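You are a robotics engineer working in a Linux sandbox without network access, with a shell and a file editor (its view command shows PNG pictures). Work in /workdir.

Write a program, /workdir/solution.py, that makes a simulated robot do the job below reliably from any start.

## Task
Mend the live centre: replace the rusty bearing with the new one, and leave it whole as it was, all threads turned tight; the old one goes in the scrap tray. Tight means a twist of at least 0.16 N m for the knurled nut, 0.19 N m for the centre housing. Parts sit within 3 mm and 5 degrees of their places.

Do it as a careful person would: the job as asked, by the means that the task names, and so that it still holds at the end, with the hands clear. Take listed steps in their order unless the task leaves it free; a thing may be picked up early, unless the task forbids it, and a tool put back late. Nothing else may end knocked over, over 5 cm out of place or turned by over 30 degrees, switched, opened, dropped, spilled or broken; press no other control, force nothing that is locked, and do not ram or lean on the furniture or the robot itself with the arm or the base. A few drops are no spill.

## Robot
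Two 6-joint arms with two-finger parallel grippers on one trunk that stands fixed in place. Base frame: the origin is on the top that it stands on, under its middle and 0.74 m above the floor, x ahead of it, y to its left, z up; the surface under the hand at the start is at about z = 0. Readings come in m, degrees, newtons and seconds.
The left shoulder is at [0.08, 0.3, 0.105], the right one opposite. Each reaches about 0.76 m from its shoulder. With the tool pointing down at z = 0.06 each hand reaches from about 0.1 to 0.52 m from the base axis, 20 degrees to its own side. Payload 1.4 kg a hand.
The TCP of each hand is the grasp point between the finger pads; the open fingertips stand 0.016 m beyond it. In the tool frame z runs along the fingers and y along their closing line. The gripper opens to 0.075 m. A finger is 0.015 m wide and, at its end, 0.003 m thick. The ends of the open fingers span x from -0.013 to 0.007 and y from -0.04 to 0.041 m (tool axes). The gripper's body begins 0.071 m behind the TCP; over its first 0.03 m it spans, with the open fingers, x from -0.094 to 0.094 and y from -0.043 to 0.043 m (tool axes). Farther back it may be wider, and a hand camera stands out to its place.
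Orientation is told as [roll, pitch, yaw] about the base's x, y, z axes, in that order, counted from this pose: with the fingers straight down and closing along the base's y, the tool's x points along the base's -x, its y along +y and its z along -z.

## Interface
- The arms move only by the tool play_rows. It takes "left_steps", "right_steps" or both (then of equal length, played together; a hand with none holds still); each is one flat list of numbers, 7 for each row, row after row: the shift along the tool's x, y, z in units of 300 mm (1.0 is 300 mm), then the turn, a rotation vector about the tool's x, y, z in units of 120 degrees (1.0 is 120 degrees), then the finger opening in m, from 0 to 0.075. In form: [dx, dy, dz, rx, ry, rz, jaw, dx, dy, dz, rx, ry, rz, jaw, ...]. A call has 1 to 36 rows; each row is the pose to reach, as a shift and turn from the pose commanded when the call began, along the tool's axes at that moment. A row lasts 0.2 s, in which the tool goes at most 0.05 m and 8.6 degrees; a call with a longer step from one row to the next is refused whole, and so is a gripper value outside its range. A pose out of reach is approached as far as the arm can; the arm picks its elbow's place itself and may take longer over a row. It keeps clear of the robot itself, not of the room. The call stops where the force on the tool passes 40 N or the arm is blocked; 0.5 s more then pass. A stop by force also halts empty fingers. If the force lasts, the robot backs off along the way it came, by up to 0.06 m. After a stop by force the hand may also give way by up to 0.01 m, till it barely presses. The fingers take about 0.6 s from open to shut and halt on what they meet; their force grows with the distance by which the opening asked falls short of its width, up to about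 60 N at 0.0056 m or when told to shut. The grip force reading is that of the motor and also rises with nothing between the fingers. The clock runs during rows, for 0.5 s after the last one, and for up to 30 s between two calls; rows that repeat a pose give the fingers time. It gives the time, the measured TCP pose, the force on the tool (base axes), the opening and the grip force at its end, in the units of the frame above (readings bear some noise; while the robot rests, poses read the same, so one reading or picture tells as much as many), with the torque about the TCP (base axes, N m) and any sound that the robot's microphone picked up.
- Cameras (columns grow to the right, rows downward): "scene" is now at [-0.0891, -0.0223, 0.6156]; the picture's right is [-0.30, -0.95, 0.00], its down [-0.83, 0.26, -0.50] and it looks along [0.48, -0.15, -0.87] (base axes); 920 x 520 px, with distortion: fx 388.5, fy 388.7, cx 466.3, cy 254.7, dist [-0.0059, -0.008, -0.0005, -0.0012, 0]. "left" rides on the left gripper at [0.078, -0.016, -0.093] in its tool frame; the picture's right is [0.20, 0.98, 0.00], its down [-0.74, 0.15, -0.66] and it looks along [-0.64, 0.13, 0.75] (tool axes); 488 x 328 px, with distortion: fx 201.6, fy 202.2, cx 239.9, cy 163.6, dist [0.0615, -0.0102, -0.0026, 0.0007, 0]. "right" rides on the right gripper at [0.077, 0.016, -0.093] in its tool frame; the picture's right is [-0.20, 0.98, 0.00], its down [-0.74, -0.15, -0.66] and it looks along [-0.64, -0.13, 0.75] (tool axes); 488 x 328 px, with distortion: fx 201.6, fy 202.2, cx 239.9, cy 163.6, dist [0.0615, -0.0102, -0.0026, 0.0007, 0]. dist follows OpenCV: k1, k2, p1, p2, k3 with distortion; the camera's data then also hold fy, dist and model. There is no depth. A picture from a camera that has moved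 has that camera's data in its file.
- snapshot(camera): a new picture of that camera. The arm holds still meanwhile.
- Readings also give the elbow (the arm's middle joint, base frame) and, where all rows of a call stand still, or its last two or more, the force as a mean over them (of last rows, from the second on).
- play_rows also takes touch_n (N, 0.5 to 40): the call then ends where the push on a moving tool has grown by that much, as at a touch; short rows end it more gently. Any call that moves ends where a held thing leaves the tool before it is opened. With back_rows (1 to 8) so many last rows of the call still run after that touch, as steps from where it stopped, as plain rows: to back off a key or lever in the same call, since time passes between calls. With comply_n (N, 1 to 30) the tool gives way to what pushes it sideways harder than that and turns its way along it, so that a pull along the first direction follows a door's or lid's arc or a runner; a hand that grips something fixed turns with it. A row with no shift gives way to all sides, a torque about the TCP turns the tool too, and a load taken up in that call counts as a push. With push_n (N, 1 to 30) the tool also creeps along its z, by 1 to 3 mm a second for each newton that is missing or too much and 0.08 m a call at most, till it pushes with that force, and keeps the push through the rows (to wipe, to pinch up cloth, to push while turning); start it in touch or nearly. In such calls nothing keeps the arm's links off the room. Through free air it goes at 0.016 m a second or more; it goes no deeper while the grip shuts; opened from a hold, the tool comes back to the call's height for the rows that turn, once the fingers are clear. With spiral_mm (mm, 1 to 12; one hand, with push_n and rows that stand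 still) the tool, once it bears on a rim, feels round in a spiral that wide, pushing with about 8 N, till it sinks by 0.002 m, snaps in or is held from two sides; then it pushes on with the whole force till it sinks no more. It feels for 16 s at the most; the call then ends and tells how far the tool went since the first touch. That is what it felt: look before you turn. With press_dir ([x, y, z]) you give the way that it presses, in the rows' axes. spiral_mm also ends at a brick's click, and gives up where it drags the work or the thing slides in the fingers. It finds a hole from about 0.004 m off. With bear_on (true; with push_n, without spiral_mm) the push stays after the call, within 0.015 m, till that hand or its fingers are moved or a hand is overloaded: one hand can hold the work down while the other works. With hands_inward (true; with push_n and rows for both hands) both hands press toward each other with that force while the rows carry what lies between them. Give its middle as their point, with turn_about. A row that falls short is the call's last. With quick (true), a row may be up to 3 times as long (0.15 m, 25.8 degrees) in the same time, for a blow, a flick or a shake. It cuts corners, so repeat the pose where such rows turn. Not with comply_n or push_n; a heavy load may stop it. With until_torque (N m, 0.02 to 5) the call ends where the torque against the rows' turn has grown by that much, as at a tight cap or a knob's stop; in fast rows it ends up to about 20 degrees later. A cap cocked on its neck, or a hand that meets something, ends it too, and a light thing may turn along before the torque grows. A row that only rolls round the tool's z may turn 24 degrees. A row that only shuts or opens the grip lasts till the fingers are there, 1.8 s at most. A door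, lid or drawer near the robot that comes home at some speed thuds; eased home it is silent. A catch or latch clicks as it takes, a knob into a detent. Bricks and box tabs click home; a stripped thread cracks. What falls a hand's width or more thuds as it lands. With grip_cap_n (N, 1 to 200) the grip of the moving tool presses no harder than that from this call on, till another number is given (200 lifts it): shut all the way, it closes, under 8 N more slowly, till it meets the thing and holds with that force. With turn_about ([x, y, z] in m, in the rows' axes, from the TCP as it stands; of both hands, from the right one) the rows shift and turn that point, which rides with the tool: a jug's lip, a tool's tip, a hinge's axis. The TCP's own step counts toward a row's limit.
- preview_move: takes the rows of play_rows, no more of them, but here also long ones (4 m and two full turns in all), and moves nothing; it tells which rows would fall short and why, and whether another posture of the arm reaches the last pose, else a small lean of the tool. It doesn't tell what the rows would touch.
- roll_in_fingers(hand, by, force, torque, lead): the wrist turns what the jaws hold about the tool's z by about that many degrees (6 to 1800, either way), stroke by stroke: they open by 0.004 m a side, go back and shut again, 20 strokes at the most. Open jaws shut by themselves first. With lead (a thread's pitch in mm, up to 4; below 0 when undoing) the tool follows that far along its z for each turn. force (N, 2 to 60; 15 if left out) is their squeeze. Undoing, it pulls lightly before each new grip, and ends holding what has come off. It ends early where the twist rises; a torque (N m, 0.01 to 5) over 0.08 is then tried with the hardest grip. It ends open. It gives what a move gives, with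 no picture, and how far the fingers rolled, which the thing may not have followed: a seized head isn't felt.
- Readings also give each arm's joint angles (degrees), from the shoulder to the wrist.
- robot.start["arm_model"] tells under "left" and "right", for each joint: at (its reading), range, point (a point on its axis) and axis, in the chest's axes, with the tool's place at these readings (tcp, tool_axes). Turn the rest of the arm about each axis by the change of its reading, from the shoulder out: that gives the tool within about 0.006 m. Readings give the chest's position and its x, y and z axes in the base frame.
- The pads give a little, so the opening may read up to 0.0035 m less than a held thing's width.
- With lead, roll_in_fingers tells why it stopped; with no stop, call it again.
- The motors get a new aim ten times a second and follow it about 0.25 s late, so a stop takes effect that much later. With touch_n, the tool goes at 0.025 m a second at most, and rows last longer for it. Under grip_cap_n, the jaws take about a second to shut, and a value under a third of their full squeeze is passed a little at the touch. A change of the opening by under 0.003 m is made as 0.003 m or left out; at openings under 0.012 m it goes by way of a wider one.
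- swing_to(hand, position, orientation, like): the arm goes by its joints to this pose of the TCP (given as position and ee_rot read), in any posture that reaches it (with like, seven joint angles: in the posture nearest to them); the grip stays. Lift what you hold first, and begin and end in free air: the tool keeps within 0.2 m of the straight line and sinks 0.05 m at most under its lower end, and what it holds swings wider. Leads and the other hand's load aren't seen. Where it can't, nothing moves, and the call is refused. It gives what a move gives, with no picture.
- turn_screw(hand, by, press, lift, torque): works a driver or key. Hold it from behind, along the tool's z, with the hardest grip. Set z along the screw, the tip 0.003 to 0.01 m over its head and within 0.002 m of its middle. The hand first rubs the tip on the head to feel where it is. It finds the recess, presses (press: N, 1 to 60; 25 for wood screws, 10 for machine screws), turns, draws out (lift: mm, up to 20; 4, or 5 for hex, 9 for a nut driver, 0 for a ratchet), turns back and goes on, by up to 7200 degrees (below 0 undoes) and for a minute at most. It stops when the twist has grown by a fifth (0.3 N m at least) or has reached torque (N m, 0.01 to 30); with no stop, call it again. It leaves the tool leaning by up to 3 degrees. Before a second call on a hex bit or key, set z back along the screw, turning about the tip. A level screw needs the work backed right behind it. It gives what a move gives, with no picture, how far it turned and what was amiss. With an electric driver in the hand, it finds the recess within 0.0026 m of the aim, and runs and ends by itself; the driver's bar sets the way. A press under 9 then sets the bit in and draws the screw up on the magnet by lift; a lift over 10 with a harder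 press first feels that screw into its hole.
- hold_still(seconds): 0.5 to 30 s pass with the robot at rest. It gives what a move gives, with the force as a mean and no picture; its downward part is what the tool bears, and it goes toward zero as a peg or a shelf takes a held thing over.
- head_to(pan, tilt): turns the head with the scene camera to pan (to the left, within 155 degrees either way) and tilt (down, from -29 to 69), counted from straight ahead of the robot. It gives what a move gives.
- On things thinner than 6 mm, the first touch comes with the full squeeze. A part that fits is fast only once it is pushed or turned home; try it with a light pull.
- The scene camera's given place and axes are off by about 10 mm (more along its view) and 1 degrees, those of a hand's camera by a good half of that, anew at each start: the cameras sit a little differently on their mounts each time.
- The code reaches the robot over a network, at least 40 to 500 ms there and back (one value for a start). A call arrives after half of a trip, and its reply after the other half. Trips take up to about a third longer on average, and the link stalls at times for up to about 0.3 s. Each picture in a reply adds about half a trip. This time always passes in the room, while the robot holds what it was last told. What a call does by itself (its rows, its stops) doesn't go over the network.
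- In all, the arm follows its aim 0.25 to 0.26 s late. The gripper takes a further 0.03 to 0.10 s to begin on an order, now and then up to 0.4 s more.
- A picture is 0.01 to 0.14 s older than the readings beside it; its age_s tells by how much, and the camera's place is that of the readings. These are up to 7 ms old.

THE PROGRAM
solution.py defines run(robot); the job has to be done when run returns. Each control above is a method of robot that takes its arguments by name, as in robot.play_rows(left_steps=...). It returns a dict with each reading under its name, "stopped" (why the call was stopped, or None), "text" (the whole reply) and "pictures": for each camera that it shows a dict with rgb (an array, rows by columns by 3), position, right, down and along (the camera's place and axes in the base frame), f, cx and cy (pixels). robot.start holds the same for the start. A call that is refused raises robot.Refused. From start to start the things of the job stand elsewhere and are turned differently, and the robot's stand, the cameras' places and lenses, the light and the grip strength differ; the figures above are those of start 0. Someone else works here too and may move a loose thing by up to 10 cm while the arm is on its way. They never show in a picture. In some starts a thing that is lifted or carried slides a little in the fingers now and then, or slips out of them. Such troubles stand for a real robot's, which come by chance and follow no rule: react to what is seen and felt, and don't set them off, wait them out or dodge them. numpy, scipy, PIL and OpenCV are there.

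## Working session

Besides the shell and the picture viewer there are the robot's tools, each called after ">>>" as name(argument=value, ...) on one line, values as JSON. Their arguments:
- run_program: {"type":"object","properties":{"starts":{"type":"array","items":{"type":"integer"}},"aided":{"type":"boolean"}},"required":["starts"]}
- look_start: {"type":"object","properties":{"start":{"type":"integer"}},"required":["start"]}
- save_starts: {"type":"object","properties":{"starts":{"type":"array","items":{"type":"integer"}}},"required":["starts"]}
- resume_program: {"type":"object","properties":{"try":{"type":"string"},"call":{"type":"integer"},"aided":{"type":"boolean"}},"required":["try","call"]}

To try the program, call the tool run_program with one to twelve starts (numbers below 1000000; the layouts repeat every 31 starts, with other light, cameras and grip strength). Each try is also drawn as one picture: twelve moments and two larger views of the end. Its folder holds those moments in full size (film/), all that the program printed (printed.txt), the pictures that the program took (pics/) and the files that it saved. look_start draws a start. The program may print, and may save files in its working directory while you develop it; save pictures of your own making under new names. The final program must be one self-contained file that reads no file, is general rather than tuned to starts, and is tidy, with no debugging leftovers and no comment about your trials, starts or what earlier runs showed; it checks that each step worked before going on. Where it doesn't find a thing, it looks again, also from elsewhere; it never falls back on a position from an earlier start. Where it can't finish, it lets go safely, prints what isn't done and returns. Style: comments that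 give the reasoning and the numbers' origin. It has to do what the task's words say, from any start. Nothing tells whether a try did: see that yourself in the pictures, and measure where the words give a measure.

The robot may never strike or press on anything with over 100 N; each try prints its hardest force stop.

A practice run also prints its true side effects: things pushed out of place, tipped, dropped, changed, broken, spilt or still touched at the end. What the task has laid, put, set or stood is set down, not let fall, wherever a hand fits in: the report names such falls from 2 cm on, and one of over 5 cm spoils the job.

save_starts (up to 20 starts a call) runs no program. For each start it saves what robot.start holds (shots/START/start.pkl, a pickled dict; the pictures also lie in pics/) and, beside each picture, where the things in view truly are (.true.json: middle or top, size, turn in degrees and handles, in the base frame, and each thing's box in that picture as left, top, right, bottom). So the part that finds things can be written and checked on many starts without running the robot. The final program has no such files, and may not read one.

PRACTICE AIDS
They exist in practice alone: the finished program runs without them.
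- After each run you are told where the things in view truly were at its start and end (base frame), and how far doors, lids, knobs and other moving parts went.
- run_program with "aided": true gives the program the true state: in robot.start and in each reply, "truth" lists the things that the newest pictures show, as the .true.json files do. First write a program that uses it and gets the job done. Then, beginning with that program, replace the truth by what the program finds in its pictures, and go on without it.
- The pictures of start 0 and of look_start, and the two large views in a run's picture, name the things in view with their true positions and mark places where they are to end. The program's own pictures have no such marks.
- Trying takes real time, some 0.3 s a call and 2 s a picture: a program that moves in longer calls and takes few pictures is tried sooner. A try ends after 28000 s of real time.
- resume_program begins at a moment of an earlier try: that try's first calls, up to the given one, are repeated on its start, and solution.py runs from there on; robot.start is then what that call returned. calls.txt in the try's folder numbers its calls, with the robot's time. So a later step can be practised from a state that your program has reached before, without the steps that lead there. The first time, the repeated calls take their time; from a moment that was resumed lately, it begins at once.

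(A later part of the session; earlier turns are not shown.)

```bash
cd /workdir; sed -n 255,405p dev/src/g_job.py
```

```text
            put(tilts[1])
            part.axis, part.sure = about(2, yaw)[:, 0], False
            part.spot = part.spot - 0.009 * part.axis       # half its thickness, and 3 mm as it tips upright
            self.lay_flat(arm, part, (-15,))

    def stand_up(self, arm, part):
        """Lifts the lying housing by the end of its shank, so lightly held that it swings upright between the pads."""
        def shank(z):
            return (part.spot + (SHANK_END - part.waist) * part.axis) * [1, 1, 0] + z * UP

        way = [shank(part.radius), shank(SHANK_END + 0.05)]
        yaw, tilt = self.stance(arm, way, TCP, [part], tilts=TILTS[:7], yaws=self.yaws_across(arm, part, way[0]), give=12)
        if self.look_from(arm, part, np.r_[part.spot + 0.17 * UP, yaw, tilt]) and part.askew(yaw) < 0.25:
            arm.line(np.r_[shank(0.07), yaw, tilt])
            arm.settle(np.r_[shank(part.radius), yaw, tilt])
            arm.grip(0.0, grip_cap_n=30)
            if abs(arm.opening - 2 * part.SHANK) > 0.004:
                raise Missed("the fingers are not round its shank")
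            stands = np.r_[shank(SHANK_END), yaw, tilt]
            arm.line(moved(stands, 0.015 * UP), step=0.01, load=part.weight, rest=3)    # hanging free, it comes plumb
            arm.line(moved(stands, 0.004 * UP), step=0.004, load=0, rest=2)
            part.spot, part.axis, part.sure = stands[:3] * [1, 1, 0], None, False
            arm.grip(part.gape)
            arm.line(moved(arm.pose, 0.055 * UP))

    def take_up_housing(self, arm, part):
        way = part.spot + SHANK_HOLD * UP + LIFT
        yaw, tilt = self.stance(arm, way, DRAWN_BACK, [part], tilts=(HOUSING_TILT,), give=10)
        if not self.look_from(arm, part, placing(way[2], DRAWN_BACK[2], yaw, tilt)):
            return
        part.sure = True
        for _ in range(2):
            arm.settle(placing(part.spot + SHANK_HOLD * UP, TCP, yaw, tilt))
            if not self.sight_loose(arm, part):
                raise Trouble("it is not between the fingers")
            if norm(arm.pose[:2] - part.spot[:2]) < 0.0025:
                break
        self.take(arm, part, part.spot)
        arm.line(moved(arm.pose, 0.04 * UP), step=0.012, load=part.weight, rest=1)
        self.check_hold(arm)

    def take(self, arm, part, at, R=None):
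        """Shuts the fingers on a part that stands at that place, or leans there with these axes."""
        arm.shut_on(part, part.grip)
        arm.grasp = inverse(arm.tool) @ frame(at, about(2, arm.pose[3]) if R is None else R)
        arm.grasp[1, 3] = 0                 # the fingers centre it
        arm.held, arm.taken, arm.pinch, arm.at_shaft = part, arm.grasp, arm.opening, part.mounted
        part.pick_up()

    def park(self, arm, part, taker=None):
        """Puts a part on the table, where the taker (if it is the other arm) can get at it too."""
        for _ in range(4):
            level, waist = level_tilt(arm), apply(arm.grasp, part.waist * UP[None])[0]
            if part is self.housing:
                spots, tilts = [self.housing_spot(arm, level)], [level]
            else:                           # let go much steeper than 50 degrees, a ring stays on its edge
                spots = self.ring_spots({arm, taker or arm}, 5)
                tilts = [tilt for tilt in (level, *TILTS) if abs(tilt - level) < 51] + [np.clip(level, -30, 46)]
            ways = np.array(spots)[:, None] + np.outer([0.002, 0.06], UP) + part.waist * UP
            k = stances(arm, ways, waist, self.blocks(arm), tilts)[:, 2].clip(max=0.002).argmax()       # the first with room
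            spot, (yaw, tilt) = spots[k], self.stance(arm, ways[k], waist, tilts=tilts)
            self.go(arm, placing(spot + 0.06 * UP, arm.grasp[:3, 3], yaw, tilt), rest=1)
            view = self.look(arm)
            self.sight_held(arm, view)
            if part is self.housing:
                tilt = level_tilt(arm)
                break
            if self.is_bare(arm, view, spot):
                break
            self.free = self.free[norm(self.free - spot) > 0.04]        # something has been put there
        self.set_down(arm, part, spot, yaw, tilt)

    def scrap(self, arm, part):
        for _ in range(4):
            if self.tray is None:
                self.search(self.spy_tray, "scrap tray", self.fixture)
            floor = self.tray[:3] + TRAY_FLOOR * UP
            yaw, tilt = self.stance(arm, floor + np.outer([0.005, 0.11], UP), arm.grasp[:3, 3], ["tray"], tilts=(level_tilt(arm), *TILTS))
            self.go(arm, placing(floor + 0.11 * UP, arm.grasp[:3, 3], yaw, tilt), rest=1)
            expected, view = self.tray, self.look(arm)
            if not self.spy_tray(view):
                self.search(self.spy_tray, "scrap tray", expected)
            elif norm(self.tray[:2] - expected[:2]) < 0.02:
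                return self.set_down(arm, part, self.tray[:3] + TRAY_FLOOR * UP, yaw, tilt)
        raise Trouble("the tray is not where it seemed to be")

    def set_down(self, arm, part, spot, yaw, tilt):
        askew = part.radius * abs(sind(tilt - level_tilt(arm)))
        low = placing(spot + askew * UP, arm.grasp[:3, 3], yaw, tilt)
        arm.line(moved(low, 0.014 * UP), rest=1)
        if part is self.housing:
            # Pushed down, it would tip with the soft wrist; so the arm only ceases to bear it.  That lowers it by 8 mm.
            arm.line(moved(low, 0.006 * UP), step=0.004, rest=1)
            say("  before unloading", (arm.pose - low)[:3] * 1000)  #DEV
            arm.line(moved(low, 0.004 * UP), load=0, rest=2)
            over = arm.pose[2] - low[2]
            say("  unloaded", (arm.pose - low)[:3] * 1000)  #DEV
        else:
            over = arm.touch_down(low, 0.022)
        self.check_hold(arm)
        if over > (0.014 if part in (self.rusty, self.housing) else 0.009):     # their heights are less well known
            self.free = self.free[norm(self.free - spot) > 0.04]
            arm.line(moved(arm.pose, 0.03 * UP), load=part.weight)
            raise Trouble("it came down on something")
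        part.spot = arm.held_at - askew * UP
        if part is self.rusty:              # fingers that open on the tray's floor would drag it
            arm.line(moved(arm.pose, 0.002 * UP), rest=1)
        self.let_go(arm, part.height + 0.035 - SHANK_HOLD if part is self.housing else 0.035)

    def let_go(self, arm, rise):
        part, arm.held = arm.held, None
        arm.grip(part.width + (0.035 if part is self.housing else 0.014), load=0)
        if rise:
            arm.line(moved(arm.pose, rise * UP))

    # -- on the shaft

    def over_shaft(self, part):
        """The pose from which the fingers go straight down round a part on the shaft."""
        arm = self.arm
        arm.whim = 0                        # the camera is gauged for one view of the shaft
        if part is self.housing:
            heights = part.seat + SHANK_HOLD + np.array([0, 0.1])
            yaw, _ = self.stance(arm, [self.on_axis(z) for z in heights], TCP, ["shaft"], tilts=(HOUSING_TILT,))
            return np.r_[self.on_axis(0.237), yaw, 15]
        yaw, tilt = self.stance(arm, [self.on_axis(part.seat), self.on_axis(0.135)], TIPS_POINT, ["shaft"], tilts=(self.least_tilt(),), give=5)
        return placing(self.on_axis(0.142), TIPS_POINT, yaw, tilt)

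    def take_off(self, part):
        arm, above = self.arm, self.over_shaft(part)
        self.go(arm, above, jaw=0.06 if part is self.housing else 0.05)
        if part is self.nut:
            self.wind_off(part)
        else:
            self.lift_off(part, above)
        arm.line(placing(self.seeming_axis(part, SHAFT_TOP + 0.014), arm.grasp[:3, 3], *self.level_pose(arm)[3:]), step=0.015)
        self.check_hold(arm)

    def level_pose(self, arm):
        return np.r_[arm.pose[:4], level_tilt(arm)]

    def lift_off(self, part, above):
        """Takes a ring, or unscrews and takes the housing, and lifts it a little to feel that it is free."""
        arm, raise_by, misses = self.arm, 0.0, 0
        # A ring that fell may hang anywhere from the shaft's shoulder down.
        hangs = [] if part.sure or part.turns else list(np.arange(SHOULDER, part.seat + part.height - 0.001, -0.015))
        for _ in range(7 + len(hangs)):
            if part.turned < part.turns:
                self.reach_round(part)
                self.unscrew(part, part.turns + 0.25)
                part.turned = part.turns
```

```bash
cd /workdir; cat dev/x15.py; cat dev/build.py; cat dev/hook.py; cat /tmp/w/sum.sh
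```

```text
def run(robot):
    job=Job(robot); job.map_table(); job.calibrate(job.arm)
    job.carry(job.housing,job.park)
    job.carry(job.nut,job.turn_over); job.look(job.arm); say('RESULT first',truth('nut'))
    job.carry(job.nut,job.mount); job.look(job.arm); say('RESULT second',truth('nut'))
    job.stow(*job.arms)
"""build.py final | dev [extra.py]: joins dev/src/*.py into solution.py"""
import sys,glob,re
mode=sys.argv[1]; out=''
for f in sorted(glob.glob('/workdir/dev/src/[a-z]_*.py')):
    s=open(f).read(); s=re.sub(r'^from [a-z]_\w+ import \*\n','',s,flags=re.M)
    if mode=='final': s=re.sub(r'^.*#DEV\n','',s,flags=re.M)
    out+=s
if mode!='final':
    for f in sys.argv[2:]: out+='\n\n'+open(f).read()
    out+='\n\n'+open('/workdir/dev/hook.py').read()
open('/workdir/solution.py','w').write(out); compile(out,'solution.py','exec'); print(len(out.splitlines()),'lines')
# ---- development harness
import pickle as _pk, time as _time, traceback as _tb, copy as _copy
np.set_printoptions(precision=2,suppress=True,linewidth=220)
_OUT=[None]; _LAST={'clock':0,'n':0,'truth':None,'pic':0}
def say(*a):
    if _OUT[0] is None: _OUT[0]=open('out.txt','w')
    print(*a,file=_OUT[0],flush=True)
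_print=print
def print(*a,**k):
    _print(*a,**k)
    if 'file' not in k: say('PRINT',*a)
def _pack(r):
    r=dict(r); r['pictures']={k:{**v,'rgb':cv2.imencode('.png',v['rgb'])[1]} for k,v in (r.get('pictures') or {}).items()}; return r
def _unpack(r):
    r=dict(r); r['pictures']={k:{**v,'rgb':cv2.imdecode(v['rgb'],-1)} for k,v in r['pictures'].items()}; return r
def truth(name):
    for t in _LAST['truth'] or []:
        if name in t['name']: return t
_VIEWS=[]
def keep_view(v,name):
    flush_views(); _VIEWS.append((v,f"v{_LAST['n']:03d}_{name}.jpg"))
def flush_views():
    import os,sys; sys.path.insert(0,'/workdir/dev'); import viz
    os.makedirs('views',exist_ok=True)
    while _VIEWS:
        v,n=_VIEWS.pop(); viz.save(viz.draw(v,2),'views/'+n)
def tint_of(view,shape,placed):
    px=view.pixels(apply(shape.facing(placed),shape.spots)); ok=view.shows(px)
    return 'tint '+str(np.median(view.sample(view.layers,px)[ok],0)[:3]) if ok.any() else ''
def check_held(arm):
    key={'knurled nut':'nut','green seal':'seal','red bearing':'red','distance ring':'distance','thrust race':'thrust','brass spacer':'brass'}.get(arm.held.name,arm.held.name); t=truth(key)
    if t:
        M=arm.tool@arm.grasp; c=M[:3,3]+M[:3,2]*arm.held.height/2; say('  held est-true mm',(c-t['centre'])*1000,'tilt est',round(np.degrees(np.arccos(M[2,2])),1),'true',t['tilt'])
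class Logged:
    def __init__(s,robot,write=True):
        s.robot=robot; s.start=robot.start; s.Refused=robot.Refused; s.f=open('log.pkl','wb') if write else None; s.keep('start',{},robot.start); s.seen={}
    def keep(s,name,kw,r):
        if s.f: _pk.dump((name,kw,_pack(r)),s.f); s.f.flush()
        if r.get('truth'): _LAST['truth']=r['truth']
    def __getattr__(s,name):
        def call(**kw):
            try: r=getattr(s.robot,name)(**kw)
            except s.Refused as e:
                say('   REFUSED',name,str(e)[:300])
                if s.f: _pk.dump((name,kw,{'refused':str(e),'pictures':{}}),s.f)
                raise
            s.keep(name,kw,r); _LAST['n']+=1; _LAST['clock']=r.get('clock',_LAST['clock'])
            extra=[l for l in r['text'].split('\n') if l and not l.startswith(('left_','right_','clock','chest','head pan','truth','right joints allow','left joints allow','stops so far'))]
            side='left' if 'left_steps' in kw or kw.get('hand')=='left' else 'right'
            if name=='snapshot': say(f"    #{_LAST['n']} snapshot {kw['camera']}")
            elif side+'_position' in r: say(f"    #{_LAST['n']} t={r['clock']} {name[:5]} {side[0]} n={len(kw.get(side+'_steps',[]))//7} p={(np.array(r[side+'_position'])*1000).round(1).tolist()} e={r[side+'_ee_rot']} F={r[side+'_contact_force']} Tz={r[side+'_ft_torque'][2]} o={r[side+'_opening']} g={r[side+'_grip_force']}",extra or '')
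            for t in r.get('truth') or []:
                if 'centre' in t:
                    v=(t['centre'],t.get('tilt')); o=s.seen.get(t['name'])
                    if o is None or np.abs(np.subtract(o[0],v[0])).max()>0.0011 or abs((o[1] or 0)-(v[1] or 0))>1:
                        s.seen[t['name']]=v; say(f"        T {t['name']} {t['centre']} tilt {t.get('tilt')} z {t.get('foot_top_z')}")
            return r
        return call
_run=run
def run(robot):
    t=_time.time(); c=_time.process_time()
    try: _run(Logged(robot))
    except Exception: say(_tb.format_exc()); raise
    finally: flush_views(); say('END sim',_LAST['clock'],'calls',_LAST['n'],'real',round(_time.time()-t),'cpu',round(_time.process_time()-c))
for d in /workdir/runs/$1_start*; do [ -f $d/out.txt ] || continue; h=$(grep -c "PRINT The centre housing did not go on" $d/out.txt); n=$(grep -c "PRINT The knurled nut did not go on" $d/out.txt); r=$(grep "did not go on" $d/out.txt | grep -vc "housing\|nut"); t=$(grep -c "trying again" $d/out.txt); echo -n "$(basename $d) H$h N$n R$r o$((t-h-n-r)) $(grep -c 'is mended' $d/out.txt) | "; done; echo
```

```bash
cd /workdir; cp -r dev/src /tmp/w/src_052; python3 dev/build.py dev dev/x15.py
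```

```text
2218 lines
```

>>> run_program(starts=[3,6,9,19,22,30], aided=true)

```text
start 3: the program ran to its end; ended at 538 s after 241 calls; force stops 0; side effects: none; picture: runs/052_start3/film.png
truly, at the start (base frame, m): new bearing middle [0.205, 0.2, 0.006], turned 61.0 degrees; centre housing middle [0.19, 0.09, 0.124], turned -90.0 degrees; scrap top [0.2, -0.24, 0.004], turned -88.0 degrees; scrap tray middle [0.2, -0.24, 0.013], turned -88.0 degrees; leaflet middle [0.479, -0.049, 0.133], turned -99.0 degrees
truly, at the end (base frame, m): new bearing middle [0.205, 0.2, 0.006], turned 61.0 degrees; brass sleeve middle [0.19, 0.09, 0.07], turned -90.0 degrees; thrust race middle [0.19, 0.09, 0.083], turned -89.0 degrees; red bearing middle [0.19, 0.09, 0.102], turned -89.0 degrees; green seal middle [0.19, 0.09, 0.11], turned -90.0 degrees; knurled nut middle [0.19, 0.09, 0.121], turned -10.0 degrees; centre housing middle [0.252, 0.4, 0.078], turned -133.0 degrees; rusty bearing middle [0.19, 0.09, 0.058], turned -90.0 degrees; scrap top [0.2, -0.24, 0.004], turned -88.0 degrees; scrap tray middle [0.2, -0.24, 0.013], turned -88.0 degrees
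The knurled nut did not go on; trying again.
The knurled nut did not go on; trying again.
The knurled nut is tight: it stood a twist of 0.33 N m.

start 6: the program ran to its end; ended at 570 s after 315 calls; force stops 0; side effects: none; picture: runs/052_start6/film.png
truly, at the start (base frame, m): new bearing middle [0.019, -0.16, 0.006], turned -3.0 degrees; centre housing middle [0.212, -0.156, 0.124], turned -45.0 degrees; scrap top [0.453, -0.382, 0.004], turned -43.0 degrees; scrap tray middle [0.453, -0.382, 0.013], turned -43.0 degrees; leaflet middle [0.378, -0.011, 0.133], turned -34.0 degrees
truly, at the end (base frame, m): new bearing middle [0.019, -0.16, 0.006], turned -3.0 degrees; brass sleeve middle [0.213, -0.155, 0.07], turned -45.0 degrees; thrust race middle [0.213, -0.155, 0.083], turned -45.0 degrees; red bearing middle [0.212, -0.156, 0.102], turned -45.0 degrees; green seal middle [0.212, -0.156, 0.11], turned -45.0 degrees; knurled nut middle [0.212, -0.156, 0.121], turned 58.0 degrees; centre housing middle [0.058, 0.101, 0.078], turned -132.0 degrees; rusty bearing middle [0.213, -0.155, 0.058], turned -45.0 degrees; scrap top [0.453, -0.382, 0.004], turned -43.0 degrees; leaflet middle [0.378, -0.011, 0.133], turned -34.0 degrees
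The knurled nut did not go on; trying again.
The knurled nut did not go on; trying again.
The knurled nut did not go on; trying again.
The knurled nut did not go on; trying again.
The knurled nut did not go on; trying again.
The knurled nut is tight: it stood a twist of 0.66 N m.

start 9: the program ran to its end; ended at 511 s after 235 calls; force stops 0; side effects: none; picture: runs/052_start9/film.png
truly, at the start (base frame, m): new bearing middle [0.135, 0.129, 0.006], turned 16.0 degrees; centre housing middle [0.19, -0.06, 0.124], turned -90.0 degrees; scrap tray middle [0.2, -0.39, 0.013], turned -88.0 degrees; leaflet middle [0.419, -0.011, 0.133], turned -94.0 degrees
truly, at the end (base frame, m): new bearing middle [0.135, 0.129, 0.006], turned 16.0 degrees; brass sleeve middle [0.19, -0.06, 0.07], turned -90.0 degrees; thrust race middle [0.19, -0.06, 0.083], turned -90.0 degrees; red bearing middle [0.19, -0.06, 0.102], turned -88.0 degrees; green seal middle [0.19, -0.06, 0.11], turned -90.0 degrees; knurled nut middle [0.19, -0.06, 0.121], turned -129.0 degrees; centre housing middle [0.174, -0.546, 0.078], turned 8.0 degrees; rusty bearing middle [0.19, -0.06, 0.058], turned -90.0 degrees; scrap top [0.2, -0.39, 0.004], turned -88.0 degrees; leaflet middle [0.419, -0.011, 0.133], turned -94.0 degrees; scrap tray middle [0.2, -0.39, 0.013], turned -88.0 degrees
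The knurled nut did not go on; trying again.
The knurled nut did not go on; trying again.
The knurled nut did not go on; trying again.
The knurled nut is tight: it stood a twist of 0.41 N m.

start 19: the program ran to its end; ended at 482 s after 253 calls; force stops 0; side effects: none; picture: runs/052_start19/film.png
truly, at the start (base frame, m): new bearing middle [0.01, -0.108, 0.006], turned 46.0 degrees; centre housing middle [0.212, -0.156, 0.124], turned -45.0 degrees; scrap top [0.453, -0.382, 0.004], turned -43.0 degrees; scrap tray middle [0.453, -0.382, 0.013], turned -43.0 degrees; leaflet middle [0.306, 0.046, 0.133], turned -43.0 degrees
truly, at the end (base frame, m): new bearing middle [0.01, -0.108, 0.006], turned 46.0 degrees; brass sleeve middle [0.212, -0.155, 0.07], turned -45.0 degrees; thrust race middle [0.212, -0.155, 0.083], turned -45.0 degrees; red bearing middle [0.212, -0.155, 0.102], turned -45.0 degrees; green seal middle [0.212, -0.155, 0.11], turned -45.0 degrees; knurled nut middle [0.212, -0.156, 0.121], turned -145.0 degrees; centre housing middle [0.328, -0.565, 0.078], turned 98.0 degrees; rusty bearing middle [0.212, -0.155, 0.058], turned -45.0 degrees; scrap top [0.453, -0.382, 0.004], turned -43.0 degrees; leaflet middle [0.306, 0.046, 0.133], turned -43.0 degrees
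The knurled nut did not go on; trying again.
The knurled nut did not go on; trying again.
The knurled nut did not go on; trying again.
Knurled nut: the knurled nut slipped out; trying again.
Looking for the knurled nut.
The knurled nut is tight: it stood a twist of 0.69 N m.

start 22: the program ran to its end; ended at 578 s after 281 calls; force stops 0; side effects: none; picture: runs/052_start22/film.png
truly, at the start (base frame, m): new bearing middle [0.137, 0.081, 0.006], turned -164.0 degrees; centre housing middle [0.19, 0.19, 0.124], turned -90.0 degrees; scrap top [0.2, -0.14, 0.004], turned -88.0 degrees; leaflet middle [0.438, 0.245, 0.133], turned -107.0 degrees; scrap tray middle [0.2, -0.14, 0.013], turned -88.0 degrees
truly, at the end (base frame, m): new bearing middle [0.137, 0.081, 0.006], turned -164.0 degrees; brass sleeve middle [0.19, 0.19, 0.07], turned -90.0 degrees; thrust race middle [0.19, 0.19, 0.083], turned -90.0 degrees; red bearing middle [0.19, 0.19, 0.102], turned -89.0 degrees; green seal middle [0.19, 0.19, 0.11], turned -89.0 degrees; knurled nut middle [0.19, 0.19, 0.121], turned -37.0 degrees; centre housing middle [0.136, 0.575, 0.078], turned -99.0 degrees; rusty bearing middle [0.19, 0.19, 0.058], turned -90.0 degrees; scrap top [0.2, -0.14, 0.004], turned -88.0 degrees; leaflet middle [0.438, 0.245, 0.133], turned -107.0 degrees; scrap tray middle [0.2, -0.14, 0.013], turned -88.0 degrees
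Knurled nut: the knurled nut slipped out; trying again.
Looking for the knurled nut.
Knurled nut: the knurled nut slipped out; trying again.
Looking for the knurled nut.
The knurled nut did not go on; trying again.
The knurled nut did not go on; trying again.
The knurled nut did not go on; trying again.
The knurled nut is tight: it stood a twist of 0.77 N m.

start 30: the program ran to its end; ended at 619 s after 354 calls; force stops 0; side effects: none; picture: runs/052_start30/film.png
truly, at the start (base frame, m): new bearing middle [0.066, -0.137, 0.006], turned 152.0 degrees; centre housing middle [0.141, -0.085, 0.124], turned -45.0 degrees; scrap top [0.382, -0.311, 0.004], turned -43.0 degrees; scrap tray middle [0.382, -0.311, 0.013], turned -43.0 degrees; leaflet middle [0.254, 0.074, 0.133], turned -31.0 degrees
truly, at the end (base frame, m): new bearing middle [0.066, -0.137, 0.006], turned 152.0 degrees; thrust race middle [0.142, -0.085, 0.083], turned -45.0 degrees; red bearing middle [0.142, -0.085, 0.102], turned -45.0 degrees; green seal middle [0.142, -0.085, 0.11], turned -44.0 degrees; knurled nut middle [0.141, -0.085, 0.121], turned 58.0 degrees; centre housing middle [0.412, -0.493, 0.078], turned 102.0 degrees; rusty bearing middle [0.142, -0.085, 0.058], turned -45.0 degrees; scrap top [0.382, -0.311, 0.004], turned -43.0 degrees; leaflet middle [0.254, 0.074, 0.133], turned -31.0 degrees; scrap tray middle [0.382, -0.311, 0.013], turned -43.0 degrees
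The knurled nut did not go on; trying again.
The knurled nut did not go on; trying again.
The knurled nut did not go on; trying again.
The knurled nut did not go on; trying again.
The knurled nut did not go on; trying again.
The knurled nut did not go on; trying again.
The knurled nut did not go on; trying again.
The knurled nut did not go on; trying again.
The knurled nut did not go on; trying again.
The knurled nut is tight: it stood a twist of 0.28 N m.
```

```bash
cd /workdir; for d in runs/052_start*; do echo $d; grep RESULT $d/out.txt | cut -c1-260; done; python3 dev/build.py dev
```

```text
runs/052_start19
RESULT first {'name': 'knurled nut', 'centre': [0.125, -0.086, 0.006], 'size': [0.03, 0.03, 0.012], 'yaw': -13.0, 'tilt': 180, 'foot_top_z': [0.0, 0.012]}
RESULT second {'name': 'knurled nut', 'centre': [0.212, -0.156, 0.121], 'size': [0.03, 0.03, 0.012], 'yaw': -145.0, 'tilt': 0, 'foot_top_z': [0.115, 0.127]}
runs/052_start22
RESULT first {'name': 'knurled nut', 'centre': [0.214, 0.069, 0.013], 'size': [0.03, 0.03, 0.012], 'yaw': 111.0, 'tilt': 146, 'foot_top_z': [-0.003, 0.029]}
RESULT second {'name': 'knurled nut', 'centre': [0.19, 0.19, 0.121], 'size': [0.03, 0.03, 0.012], 'yaw': -37.0, 'tilt': 0, 'foot_top_z': [0.115, 0.127]}
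runs/052_start3
RESULT first {'name': 'knurled nut', 'centre': [0.196, -0.026, 0.006], 'size': [0.03, 0.03, 0.012], 'yaw': 97.0, 'tilt': 180, 'foot_top_z': [0.0, 0.012]}
RESULT second {'name': 'knurled nut', 'centre': [0.19, 0.09, 0.121], 'size': [0.03, 0.03, 0.012], 'yaw': -10.0, 'tilt': 0, 'foot_top_z': [0.115, 0.127]}
runs/052_start30
RESULT first {'name': 'knurled nut', 'centre': [0.237, -0.2, 0.006], 'size': [0.03, 0.03, 0.012], 'yaw': 25.0, 'tilt': 180, 'foot_top_z': [0.0, 0.012]}
RESULT second {'name': 'knurled nut', 'centre': [0.141, -0.085, 0.121], 'size': [0.03, 0.03, 0.012], 'yaw': 58.0, 'tilt': 0, 'foot_top_z': [0.115, 0.127]}
runs/052_start6
RESULT first {'name': 'knurled nut', 'centre': [0.278, -0.453, 0.015], 'size': [0.03, 0.03, 0.012], 'yaw': -134.0, 'tilt': 90, 'foot_top_z': [-0.002, 0.033]}
RESULT second {'name': 'knurled nut', 'centre': [0.212, -0.156, 0.121], 'size': [0.03, 0.03, 0.012], 'yaw': 58.0, 'tilt': 0, 'foot_top_z': [0.115, 0.127]}
runs/052_start9
RESULT first {'name': 'knurled nut', 'centre': [0.128, 0.039, 0.006], 'size': [0.03, 0.03, 0.012], 'yaw': 137.0, 'tilt': 180, 'foot_top_z': [0.0, 0.012]}
RESULT second {'name': 'knurled nut', 'centre': [0.19, -0.06, 0.121], 'size': [0.03, 0.03, 0.012], 'yaw': -129.0, 'tilt': 0, 'foot_top_z': [0.115, 0.127]}
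2210 lines
```

>>> run_program(starts=[132,137,135,130,138,139,133,72,81,106,140,141], aided=true)

```text
start 132: the program ran to its end; ended at 740 s after 455 calls; force stops 0; side effects: none; picture: runs/053_start132/film.png
truly, at the start (base frame, m): new bearing middle [0.136, 0.23, 0.006], turned 113.0 degrees; centre housing middle [0.19, 0.09, 0.124], turned -90.0 degrees; scrap top [0.2, -0.24, 0.004], turned -88.0 degrees; leaflet middle [0.456, 0.195, 0.133], turned -76.0 degrees; scrap tray middle [0.2, -0.24, 0.013], turned -88.0 degrees
truly, at the end (base frame, m): centre housing middle [0.19, 0.09, 0.124], turned 134.0 degrees; rusty bearing middle [0.194, -0.243, 0.01], turned -165.0 degrees; scrap top [0.2, -0.24, 0.004], turned -88.0 degrees; leaflet middle [0.456, 0.195, 0.133], turned -76.0 degrees; scrap tray middle [0.2, -0.24, 0.013], turned -88.0 degrees
Centre housing: it slid in the fingers; trying again.
The knurled nut is tight: it stood a twist of 0.36 N m.
The centre housing is tight: it stood a twist of 0.38 N m.
The live centre is mended.

start 137: the program ran to its end; ended at 769 s after 464 calls; force stops 0; side effects: none; picture: runs/053_start137/film.png
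truly, at the start (base frame, m): new bearing middle [0.259, -0.177, 0.006], turned 34.0 degrees; centre housing middle [0.19, -0.21, 0.124], turned -90.0 degrees; scrap top [0.2, -0.54, 0.004], turned -88.0 degrees; leaflet middle [0.465, -0.127, 0.133], turned -100.0 degrees; scrap tray middle [0.2, -0.54, 0.013], turned -88.0 degrees
truly, at the end (base frame, m): centre housing middle [0.19, -0.21, 0.124], turned 155.0 degrees; rusty bearing middle [0.203, -0.539, 0.01], turned -174.0 degrees; scrap top [0.2, -0.54, 0.004], turned -88.0 degrees; leaflet middle [0.465, -0.127, 0.133], turned -100.0 degrees
The brass spacer did not go on; trying again.
The distance ring did not go on; trying again.
The green seal did not go on; trying again.
Knurled nut: the fingers lost it in turning; trying again.
The knurled nut is tight: it stood a twist of 0.62 N m.
The centre housing is tight: it stood a twist of 0.33 N m.
The live centre is mended.

start 135: the program ran to its end; ended at 740 s after 459 calls; force stops 0; side effects: none; picture: runs/053_start135/film.png
truly, at the start (base frame, m): new bearing middle [0.157, -0.045, 0.006], turned -154.0 degrees; centre housing middle [0.14, -0.16, 0.124], turned -90.0 degrees; scrap top [0.15, -0.49, 0.004], turned -88.0 degrees; leaflet middle [0.431, -0.144, 0.133], turned -94.0 degrees; scrap tray middle [0.15, -0.49, 0.013], turned -88.0 degrees
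truly, at the end (base frame, m): centre housing middle [0.14, -0.16, 0.124], turned 169.0 degrees; rusty bearing middle [0.147, -0.488, 0.01], turned 160.0 degrees; scrap top [0.15, -0.49, 0.004], turned -88.0 degrees; leaflet middle [0.431, -0.144, 0.133], turned -94.0 degrees
The knurled nut is tight: it stood a twist of 0.59 N m.
The centre housing is tight: it stood a twist of 0.52 N m.
The live centre is mended.

start 130: the program ran to its end; ended at 800 s after 453 calls; force stops 0; side effects: none; picture: runs/053_start130/film.png
truly, at the start (base frame, m): new bearing middle [0.019, -0.16, 0.006], turned -3.0 degrees; centre housing middle [0.212, -0.156, 0.124], turned -45.0 degrees; scrap top [0.453, -0.382, 0.004], turned -43.0 degrees; scrap tray middle [0.453, -0.382, 0.013], turned -43.0 degrees; leaflet middle [0.378, -0.011, 0.133], turned -34.0 degrees
truly, at the end (base frame, m): centre housing middle [0.212, -0.156, 0.124], turned 166.0 degrees; rusty bearing middle [0.46, -0.385, 0.01], turned -161.0 degrees; scrap top [0.453, -0.382, 0.004], turned -43.0 degrees; leaflet middle [0.378, -0.011, 0.133], turned -34.0 degrees
Green seal: the green seal slipped out; trying again.
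Looking for the green seal.
The knurled nut is tight: it stood a twist of 0.53 N m.
The centre housing did not go on; trying again.
The centre housing is tight: it stood a twist of 0.46 N m.
The live centre is mended.

start 138: the program ran to its end; ended at 721 s after 451 calls; force stops 0; side effects: none; picture: runs/053_start138/film.png
truly, at the start (base frame, m): new bearing middle [0.081, 0.091, 0.006], turned -179.0 degrees; centre housing middle [0.19, 0.09, 0.124], turned -90.0 degrees; scrap top [0.2, -0.24, 0.004], turned -88.0 degrees; leaflet middle [0.443, 0.205, 0.133], turned -70.0 degrees; scrap tray middle [0.2, -0.24, 0.013], turned -88.0 degrees
truly, at the end (base frame, m): centre housing middle [0.19, 0.09, 0.124], turned 174.0 degrees; rusty bearing middle [0.194, -0.239, 0.01], turned -40.0 degrees; scrap top [0.2, -0.24, 0.004], turned -88.0 degrees; leaflet middle [0.443, 0.205, 0.133], turned -70.0 degrees; scrap tray middle [0.2, -0.24, 0.013], turned -88.0 degrees
The knurled nut is tight: it stood a twist of 0.55 N m.
Centre housing: the centre housing slipped out; trying again.
The centre housing is tight: it stood a twist of 0.40 N m.
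The live centre is mended.

start 139: the program ran to its end; ended at 871 s after 453 calls; force stops 0; side effects: none; picture: runs/053_start139/film.png
truly, at the start (base frame, m): new bearing middle [0.174, -0.03, 0.006], turned -19.0 degrees; centre housing middle [0.14, -0.11, 0.124], turned -90.0 degrees; leaflet middle [0.409, -0.234, 0.133], turned -87.0 degrees; scrap tray middle [0.15, -0.44, 0.013], turned -88.0 degrees
truly, at the end (base frame, m): centre housing middle [0.14, -0.11, 0.124], turned 135.0 degrees; rusty bearing middle [0.148, -0.437, 0.01], turned 127.0 degrees; scrap top [0.15, -0.44, 0.004], turned -88.0 degrees; leaflet middle [0.409, -0.234, 0.133], turned -87.0 degrees
The new bearing did not go on; trying again.
The knurled nut is tight: it stood a twist of 0.58 N m.
The centre housing is tight: it stood a twist of 0.39 N m.
The live centre is mended.

start 133: the program ran to its end; ended at 748 s after 421 calls; force stops 0; side effects: none; picture: runs/053_start133/film.png
truly, at the start (base frame, m): new bearing middle [0.135, 0.129, 0.006], turned 16.0 degrees; centre housing middle [0.19, -0.06, 0.124], turned -90.0 degrees; scrap tray middle [0.2, -0.39, 0.013], turned -88.0 degrees; leaflet middle [0.419, -0.011, 0.133], turned -94.0 degrees
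truly, at the end (base frame, m): centre housing middle [0.19, -0.06, 0.124], turned 130.0 degrees; rusty bearing middle [0.197, -0.39, 0.01], turned 148.0 degrees; scrap top [0.2, -0.39, 0.004], turned -88.0 degrees; leaflet middle [0.419, -0.011, 0.133], turned -94.0 degrees; scrap tray middle [0.2, -0.39, 0.013], turned -88.0 degrees
The knurled nut is tight: it stood a twist of 0.79 N m.
The centre housing is tight: it stood a twist of 0.53 N m.
The live centre is mended.

start 72: the program ran to its end; ended at 827 s after 517 calls; force stops 0; side effects: none; picture: runs/053_start72/film.png
truly, at the start (base frame, m): new bearing middle [0.112, -0.075, 0.006], turned 68.0 degrees; centre housing middle [0.14, -0.16, 0.124], turned -90.0 degrees; scrap tray middle [0.15, -0.49, 0.013], turned -88.0 degrees; leaflet middle [0.355, -0.071, 0.133], turned -87.0 degrees
truly, at the end (base frame, m): centre housing middle [0.14, -0.16, 0.124], turned 178.0 degrees; rusty bearing middle [0.154, -0.485, 0.01], turned 149.0 degrees; scrap top [0.15, -0.49, 0.004], turned -88.0 degrees; leaflet middle [0.355, -0.071, 0.133], turned -87.0 degrees
The knurled nut is tight: it stood a twist of 0.51 N m.
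The centre housing is tight: it stood a twist of 0.42 N m.
The live centre is mended.

start 81: the program ran to its end; ended at 864 s after 559 calls; force stops 0; side effects: none; picture: runs/053_start81/film.png
truly, at the start (base frame, m): new bearing middle [0.01, -0.108, 0.006], turned 46.0 degrees; centre housing middle [0.212, -0.156, 0.124], turned -45.0 degrees; scrap top [0.453, -0.382, 0.004], turned -43.0 degrees; scrap tray middle [0.453, -0.382, 0.013], turned -43.0 degrees; leaflet middle [0.306, 0.046, 0.133], turned -43.0 degrees
truly, at the end (base frame, m): new bearing middle [-0.111, -0.018, 0.006], turned -6.0 degrees; brass sleeve middle [0.283, -0.402, 0.007], turned -115.0 degrees; thrust race middle [0.417, -0.224, 0.006], turned -96.0 degrees; black distance ring middle [0.266, -0.342, 0.004], turned -100.0 degrees; red bearing middle [0.328, -0.284, 0.005], turned -84.0 degrees; green seal middle [0.266, -0.269, 0.004], turned -80.0 degrees; knurled nut middle [0.119, -0.078, 0.006], turned 25.0 degrees; centre housing middle [0.329, -0.566, 0.078], turned 84.0 degrees; rusty bearing middle [0.453, -0.379, 0.01], turned -176.0 degrees; scrap top [0.453, -0.382, 0.004], turned -43.0 degrees; leaflet middle [0.306, 0.046, 0.133], turned -43.0 degrees
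New bearing: the new bearing slipped out; trying again.
Looking for the new bearing.
New bearing: the hand has no room to get at it; trying again.
Looking for the new bearing.
New bearing: the hand has no room to get at it; trying again.
Looking for the new bearing.
New bearing: the new bearing is not to be found; trying again.
New bearing: the fingers shut to 15 mm, which is not its width; trying again.
Looking for the new bearing.
New bearing: the hand has no room to get at it; trying again.
Looking for the new bearing.
New bearing: the hand has no room to get at it; trying again.
Looking for the new bearing.
New bearing: the new bearing is not to be found; trying again.
New bearing: the fingers shut to 16 mm, which is not its width; trying again.
Looking for the new bearing.
New bearing: the hand has no room to get at it; trying again.
Looking for the new bearing.
New bearing: the hand has no room to get at it; trying again.
Looking for the new bearing.
New bearing: the new bearing is not to be found; trying again.
New bearing: the fingers shut to 15 mm, which is not its width; trying again.
Looking for the new bearing.
New bearing: the hand has no room to get at it; trying again.
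Looking for the new bearing.
New bearing: the hand has no room to get at it; trying again.
Looking for the new bearing.
New bearing: the new bearing is not to be found; trying again.
New bearing: the fingers shut to 15 mm, which is not its width; trying again.
Looking for the new bearing.
New bearing: the hand has no room to get at it; trying again.
Looking for the new bearing.
New bearing: the hand has no room to get at it; trying again.
Stopped: the new bearing would not go where it belongs. Not done: mount the new bearing, mount the brass spacer, mount the thrust race, mount the distance ring, mount the red bearing, mount the green seal, mount the knurled nut, mount the centre housing

start 106: the program ran to its end; ended at 772 s after 466 calls; force stops 0; side effects: none; picture: runs/053_start106/film.png
truly, at the start (base frame, m): new bearing middle [0.259, -0.177, 0.006], turned 34.0 degrees; centre housing middle [0.19, -0.21, 0.124], turned -90.0 degrees; scrap top [0.2, -0.54, 0.004], turned -88.0 degrees; leaflet middle [0.465, -0.127, 0.133], turned -101.0 degrees; scrap tray middle [0.2, -0.54, 0.013], turned -88.0 degrees
truly, at the end (base frame, m): centre housing middle [0.19, -0.21, 0.124], turned 155.0 degrees; rusty bearing middle [0.201, -0.54, 0.01], turned -175.0 degrees; scrap top [0.2, -0.54, 0.004], turned -88.0 degrees; leaflet middle [0.465, -0.127, 0.133], turned -101.0 degrees
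The thrust race did not go on; trying again.
The knurled nut did not go on; trying again.
The knurled nut did not go on; trying again.
The knurled nut did not go on; trying again.
The knurled nut is tight: it stood a twist of 0.65 N m.
The centre housing is tight: it stood a twist of 0.38 N m.
The live centre is mended.

start 140: the program ran to its end; ended at 854 s after 464 calls; force stops 1, the hardest at 40 N; side effects: none; picture: runs/053_start140/film.png
truly, at the start (base frame, m): new bearing middle [0.227, 0.175, 0.006], turned -84.0 degrees; centre housing middle [0.19, -0.06, 0.124], turned -90.0 degrees; leaflet middle [0.38, 0.065, 0.133], turned -90.0 degrees; scrap tray middle [0.2, -0.39, 0.013], turned -88.0 degrees
truly, at the end (base frame, m): centre housing middle [0.19, -0.06, 0.124], turned 139.0 degrees; rusty bearing middle [0.196, -0.389, 0.01], turned 159.0 degrees; scrap top [0.2, -0.39, 0.004], turned -88.0 degrees; leaflet middle [0.38, 0.065, 0.133], turned -90.0 degrees; scrap tray middle [0.2, -0.39, 0.013], turned -88.0 degrees
Centre housing: the centre housing slipped out; trying again.
Brass spacer: the brass spacer slipped out; trying again.
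The knurled nut is tight: it stood a twist of 0.60 N m.
The centre housing is tight: it stood a twist of 0.48 N m.
The live centre is mended.

start 141: the program ran to its end; ended at 748 s after 463 calls; force stops 0; side effects: none; picture: runs/053_start141/film.png
truly, at the start (base frame, m): new bearing middle [0.226, -0.168, 0.006], turned 93.0 degrees; centre housing middle [0.14, -0.16, 0.124], turned -90.0 degrees; scrap top [0.15, -0.49, 0.004], turned -88.0 degrees; leaflet middle [0.404, -0.039, 0.133], turned -82.0 degrees; scrap tray middle [0.15, -0.49, 0.013], turned -88.0 degrees
truly, at the end (base frame, m): centre housing middle [0.14, -0.16, 0.124], turned 158.0 degrees; rusty bearing middle [0.151, -0.487, 0.01], turned 154.0 degrees; scrap top [0.15, -0.49, 0.004], turned -88.0 degrees; leaflet middle [0.404, -0.039, 0.133], turned -82.0 degrees
New bearing: the new bearing slipped out; trying again.
Looking for the new bearing.
The knurled nut is tight: it stood a twist of 0.54 N m.
The centre housing is tight: it stood a twist of 0.51 N m.
The live centre is mended.
```

```bash
cd /workdir; grep -n "T new bearing" runs/053_start81/out.txt | head -30; n=$(grep -n "slipped out" runs/053_start81/out.txt | head -1 | cut -d: -f1); sed -n "$((n-28)),$((n+40))p" runs/053_start81/out.txt | cut -c1-260
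```

```text
7:        T new bearing [0.01, -0.108, 0.006] tilt 0 z [0.0, 0.011]
406:        T new bearing [0.01, -0.108, 0.033] tilt 1 z [0.027, 0.039]
410:        T new bearing [-0.111, -0.018, 0.006] tilt 0 z [0.0, 0.011]
    #184 t=333.0 play_ r n=2 p=[454.7, -381.1, 23.1] e=[-0.1, 0.7, -87.0] F=[0.0, -1.0, 3.0] Tz=0.05 o=0.0342 g=11.7 
  touch: over -2.7 depth 9 side [-0.82 -0.54]
    #185 t=333.9 play_ r n=2 p=[453.1, -378.8, 24.1] e=[-0.6, 0.9, -87.1] F=[-3.5, 0.6, -2.2] Tz=0.06 o=0.0342 g=12.3 
        T rusty bearing [0.453, -0.379, 0.01] tilt 0 z [0.005, 0.016]
    #186 t=335.3 play_ r n=3 p=[454.5, -379.0, 24.7] e=[-0.3, 0.8, -87.1] F=[3.7, -0.7, 0.1] Tz=0.01 o=0.0494 g=0.1 
    #187 t=336.5 play_ r n=3 p=[453.1, -378.5, 52.2] e=[-0.7, 1.0, -87.1] F=[0.3, 0.9, -2.4] Tz=0.02 o=0.0494 g=0.1 
    #188 t=337.6 head_ r n=0 p=[452.4, -378.3, 52.7] e=[-0.9, 1.1, -87.1] F=[0.3, -0.9, -2.3] Tz=-0.02 o=0.0494 g=0.0 
    #189 snapshot scene
  feet [1.00: o1.00 c0.93 t1.00] [0.0016, -0.0018, -0.0051, 0.0003, -0.0055, -0.0136]
=== new bearing: mount
  stance yaw_rel 110 tilt -20 room 25
    #190 t=344.0 play_ r n=25 p=[2.7, -112.9, 44.1] e=[-0.3, 18.5, -145.7] F=[0.7, -0.5, 1.1] Tz=-0.04 o=0.0532 g=0.1 
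    #191 snapshot right
  loose new bearing [0.79: o1.00 c1.00 t0.39] [0.0095, -0.1088, -0.0007, -0.0008, 0.0004] off [-0.41 -1.33 -0.86] tint [-0.51 -1.22 -0.11]
    #192 t=345.4 play_ r n=3 p=[6.1, -113.7, 23.2] e=[0.0, 19.0, -145.7] F=[0.7, -0.5, 2.2] Tz=-0.01 o=0.0532 g=0.0 
    #193 t=346.6 play_ r n=3 p=[6.2, -113.0, 25.8] e=[-0.5, 19.0, -145.9] F=[-1.1, 0.6, -2.7] Tz=-0.02 o=0.0532 g=0.0 
    #194 t=348.1 play_ r n=4 p=[5.5, -113.7, 19.5] e=[-0.4, 19.4, -145.2] F=[-0.2, -4.7, 12.7] Tz=0.01 o=0.0528 g=0.0 
  touch: over 2.2 depth 5 side [ 2.19 -0.47]
    #195 t=350.1 play_ r n=3 p=[5.8, -113.8, 20.4] e=[-1.3, 19.7, -145.7] F=[-0.3, 1.3, 0.1] Tz=0.01 o=0.0331 g=31.1 
    #196 snapshot right
  held new bearing [0.76: o1.00 c1.00 t0.38] [-0.0008, -0.0001, -0.0002, 0.0003, 0.0004, 0.0] tint [-0.66 -1.22 -0.11]
  taken [-3.09 -0.12 19.93]
    #197 t=351.4 play_ r n=3 p=[7.1, -113.2, 48.5] e=[-1.3, 19.7, -145.9] F=[0.0, 0.7, -1.5] Tz=-0.02 o=0.0334 g=12.3 
        T new bearing [0.01, -0.108, 0.033] tilt 1 z [0.027, 0.039]
=== new bearing: mount
  stance yaw_rel -80 tilt -21 room 16
    #198 t=354.4 play_ r n=19 p=[45.6, -155.2, 248.1] e=[-4.0, -29.1, 105.8] F=[-0.9, 0.1, -1.7] Tz=0.0 o=0.0129 g=0.0 ['heard: thud', 'stopped in row 8 (right hand): the held thing left the tool; the commanded pose is now the measured one']
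        T new bearing [-0.111, -0.018, 0.006] tilt 0 z [0.0, 0.011]
PRINT New bearing: the new bearing slipped out; trying again.
=== new bearing: mount
    #199 t=355.2 swing r n=0 p=[45.5, -154.9, 248.0] e=[-4.0, -29.1, 105.8] F=[0.1, 0.3, 0.2] Tz=0.0 o=0.0 g=27.0 
    #200 t=356.6 play_ r n=3 p=[45.7, -155.0, 247.9] e=[1.4, -29.7, 103.3] F=[-1.0, 0.9, -0.8] Tz=-0.05 o=0.0251 g=0.0 
    #201 t=357.7 head_ r n=0 p=[45.7, -155.0, 247.9] e=[1.4, -29.7, 103.3] F=[-1.2, 0.4, 0.4] Tz=-0.02 o=0.0251 g=0.0 
    #202 snapshot scene
  feet [1.00: o1.00 c0.92 t1.00] [0.0013, -0.0014, -0.0052, 0.0009, -0.0052, -0.0137]
PRINT Looking for the new bearing.
    #203 snapshot right
  spy new bearing [0.13: o0.14 c0.09 t0.35] [-0.0636, 0.1725, -0.0001, 0.0] tint [-0.56 -0.43 -0.11]
  rummage new bearing [0.69: o0.69 c0.69 t0.74] [-0.1026, -0.0303, 0.0119, -0.1979, -0.132] lean 14
=== new bearing: mount
  lay flat yaw_rel -30 tilt 46 room -17
  hook yaw_rel 100 tilt -38 room -4
PRINT New bearing: the hand has no room to get at it; trying again.
=== new bearing: mount
    #204 t=360.3 play_ r n=2 p=[46.3, -157.6, 250.7] e=[1.4, -31.1, 103.4] F=[-1.1, 0.0, 2.6] Tz=-0.06 o=0.0251 g=0.1 
    #205 t=361.4 head_ r n=0 p=[45.5, -157.6, 250.3] e=[1.4, -31.0, 103.7] F=[0.5, 0.0, 1.2] Tz=-0.01 o=0.0251 g=0.0 
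    #206 snapshot scene
  feet [1.00: o1.00 c0.93 t1.00] [0.0013, -0.0015, -0.0052, 0.0008, -0.0052, -0.0137]
PRINT Looking for the new bearing.
    #207 snapshot right
  spy new bearing [0.11: o0.14 c0.08 t0.34] [-0.0735, 0.1893, -0.0002, 0.0] tint [-0.55 -0.43 -0.11]
  rummage new bearing [0.74: o0.74 c0.73 t0.74] [-0.1062, -0.027, 0.0079, -0.1883, -0.0061] lean 11
=== new bearing: mount
  lay flat yaw_rel 115 tilt -34 room -15
  hook yaw_rel 95 tilt -38 room -6
PRINT New bearing: the hand has no room to get at it; trying again.
=== new bearing: mount
    #208 t=364.0 play_ r n=2 p=[46.4, -161.2, 251.6] e=[1.2, -32.1, 103.6] F=[-0.9, -0.7, 2.1] Tz=-0.02 o=0.0251 g=0.0 
    #209 t=365.0 head_ r n=0 p=[46.4, -161.2, 251.5] e=[1.2, -32.1, 103.6] F=[-1.7, 0.6, 1.8] Tz=-0.03 o=0.0251 g=0.1 
    #210 snapshot scene
  feet [1.00: o1.00 c0.93 t1.00] [0.0014, -0.0015, -0.0051, 0.0007, -0.0053, -0.0137]
PRINT Looking for the new bearing.
    #211 snapshot right
  spy new bearing [0.11: o0.11 c0.08 t0.34] [-0.0739, 0.1934, -0.0001, 0.0] tint [-0.58 -0.43 -0.11]
  rummage new bearing [0.28: o0.35 c0.47 t0.14] [0.044, 0.1867, 0.0145, 0.2827, -0.002] lean 16
    #212 t=368.9 play_ r n=9 p=[272.4, -244.1, 406.9] e=[2.6, -63.9, 13.0] F=[-0.3, 0.7, -1.8] Tz=0.06 o=0.0251 g=0.0 
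    #213 t=370.2 head_ r n=0 p=[272.5, -244.1, 407.2] e=[2.6, -64.0, 12.9] F=[-1.0, 1.1, -2.7] Tz=0.03 o=0.0251 g=0.1 
    #214 snapshot scene
  feet [0.98: o0.98 c0.92 t1.00] [0.0007, -0.0028, -0.0037, -0.001, -0.0038, -0.014]
```

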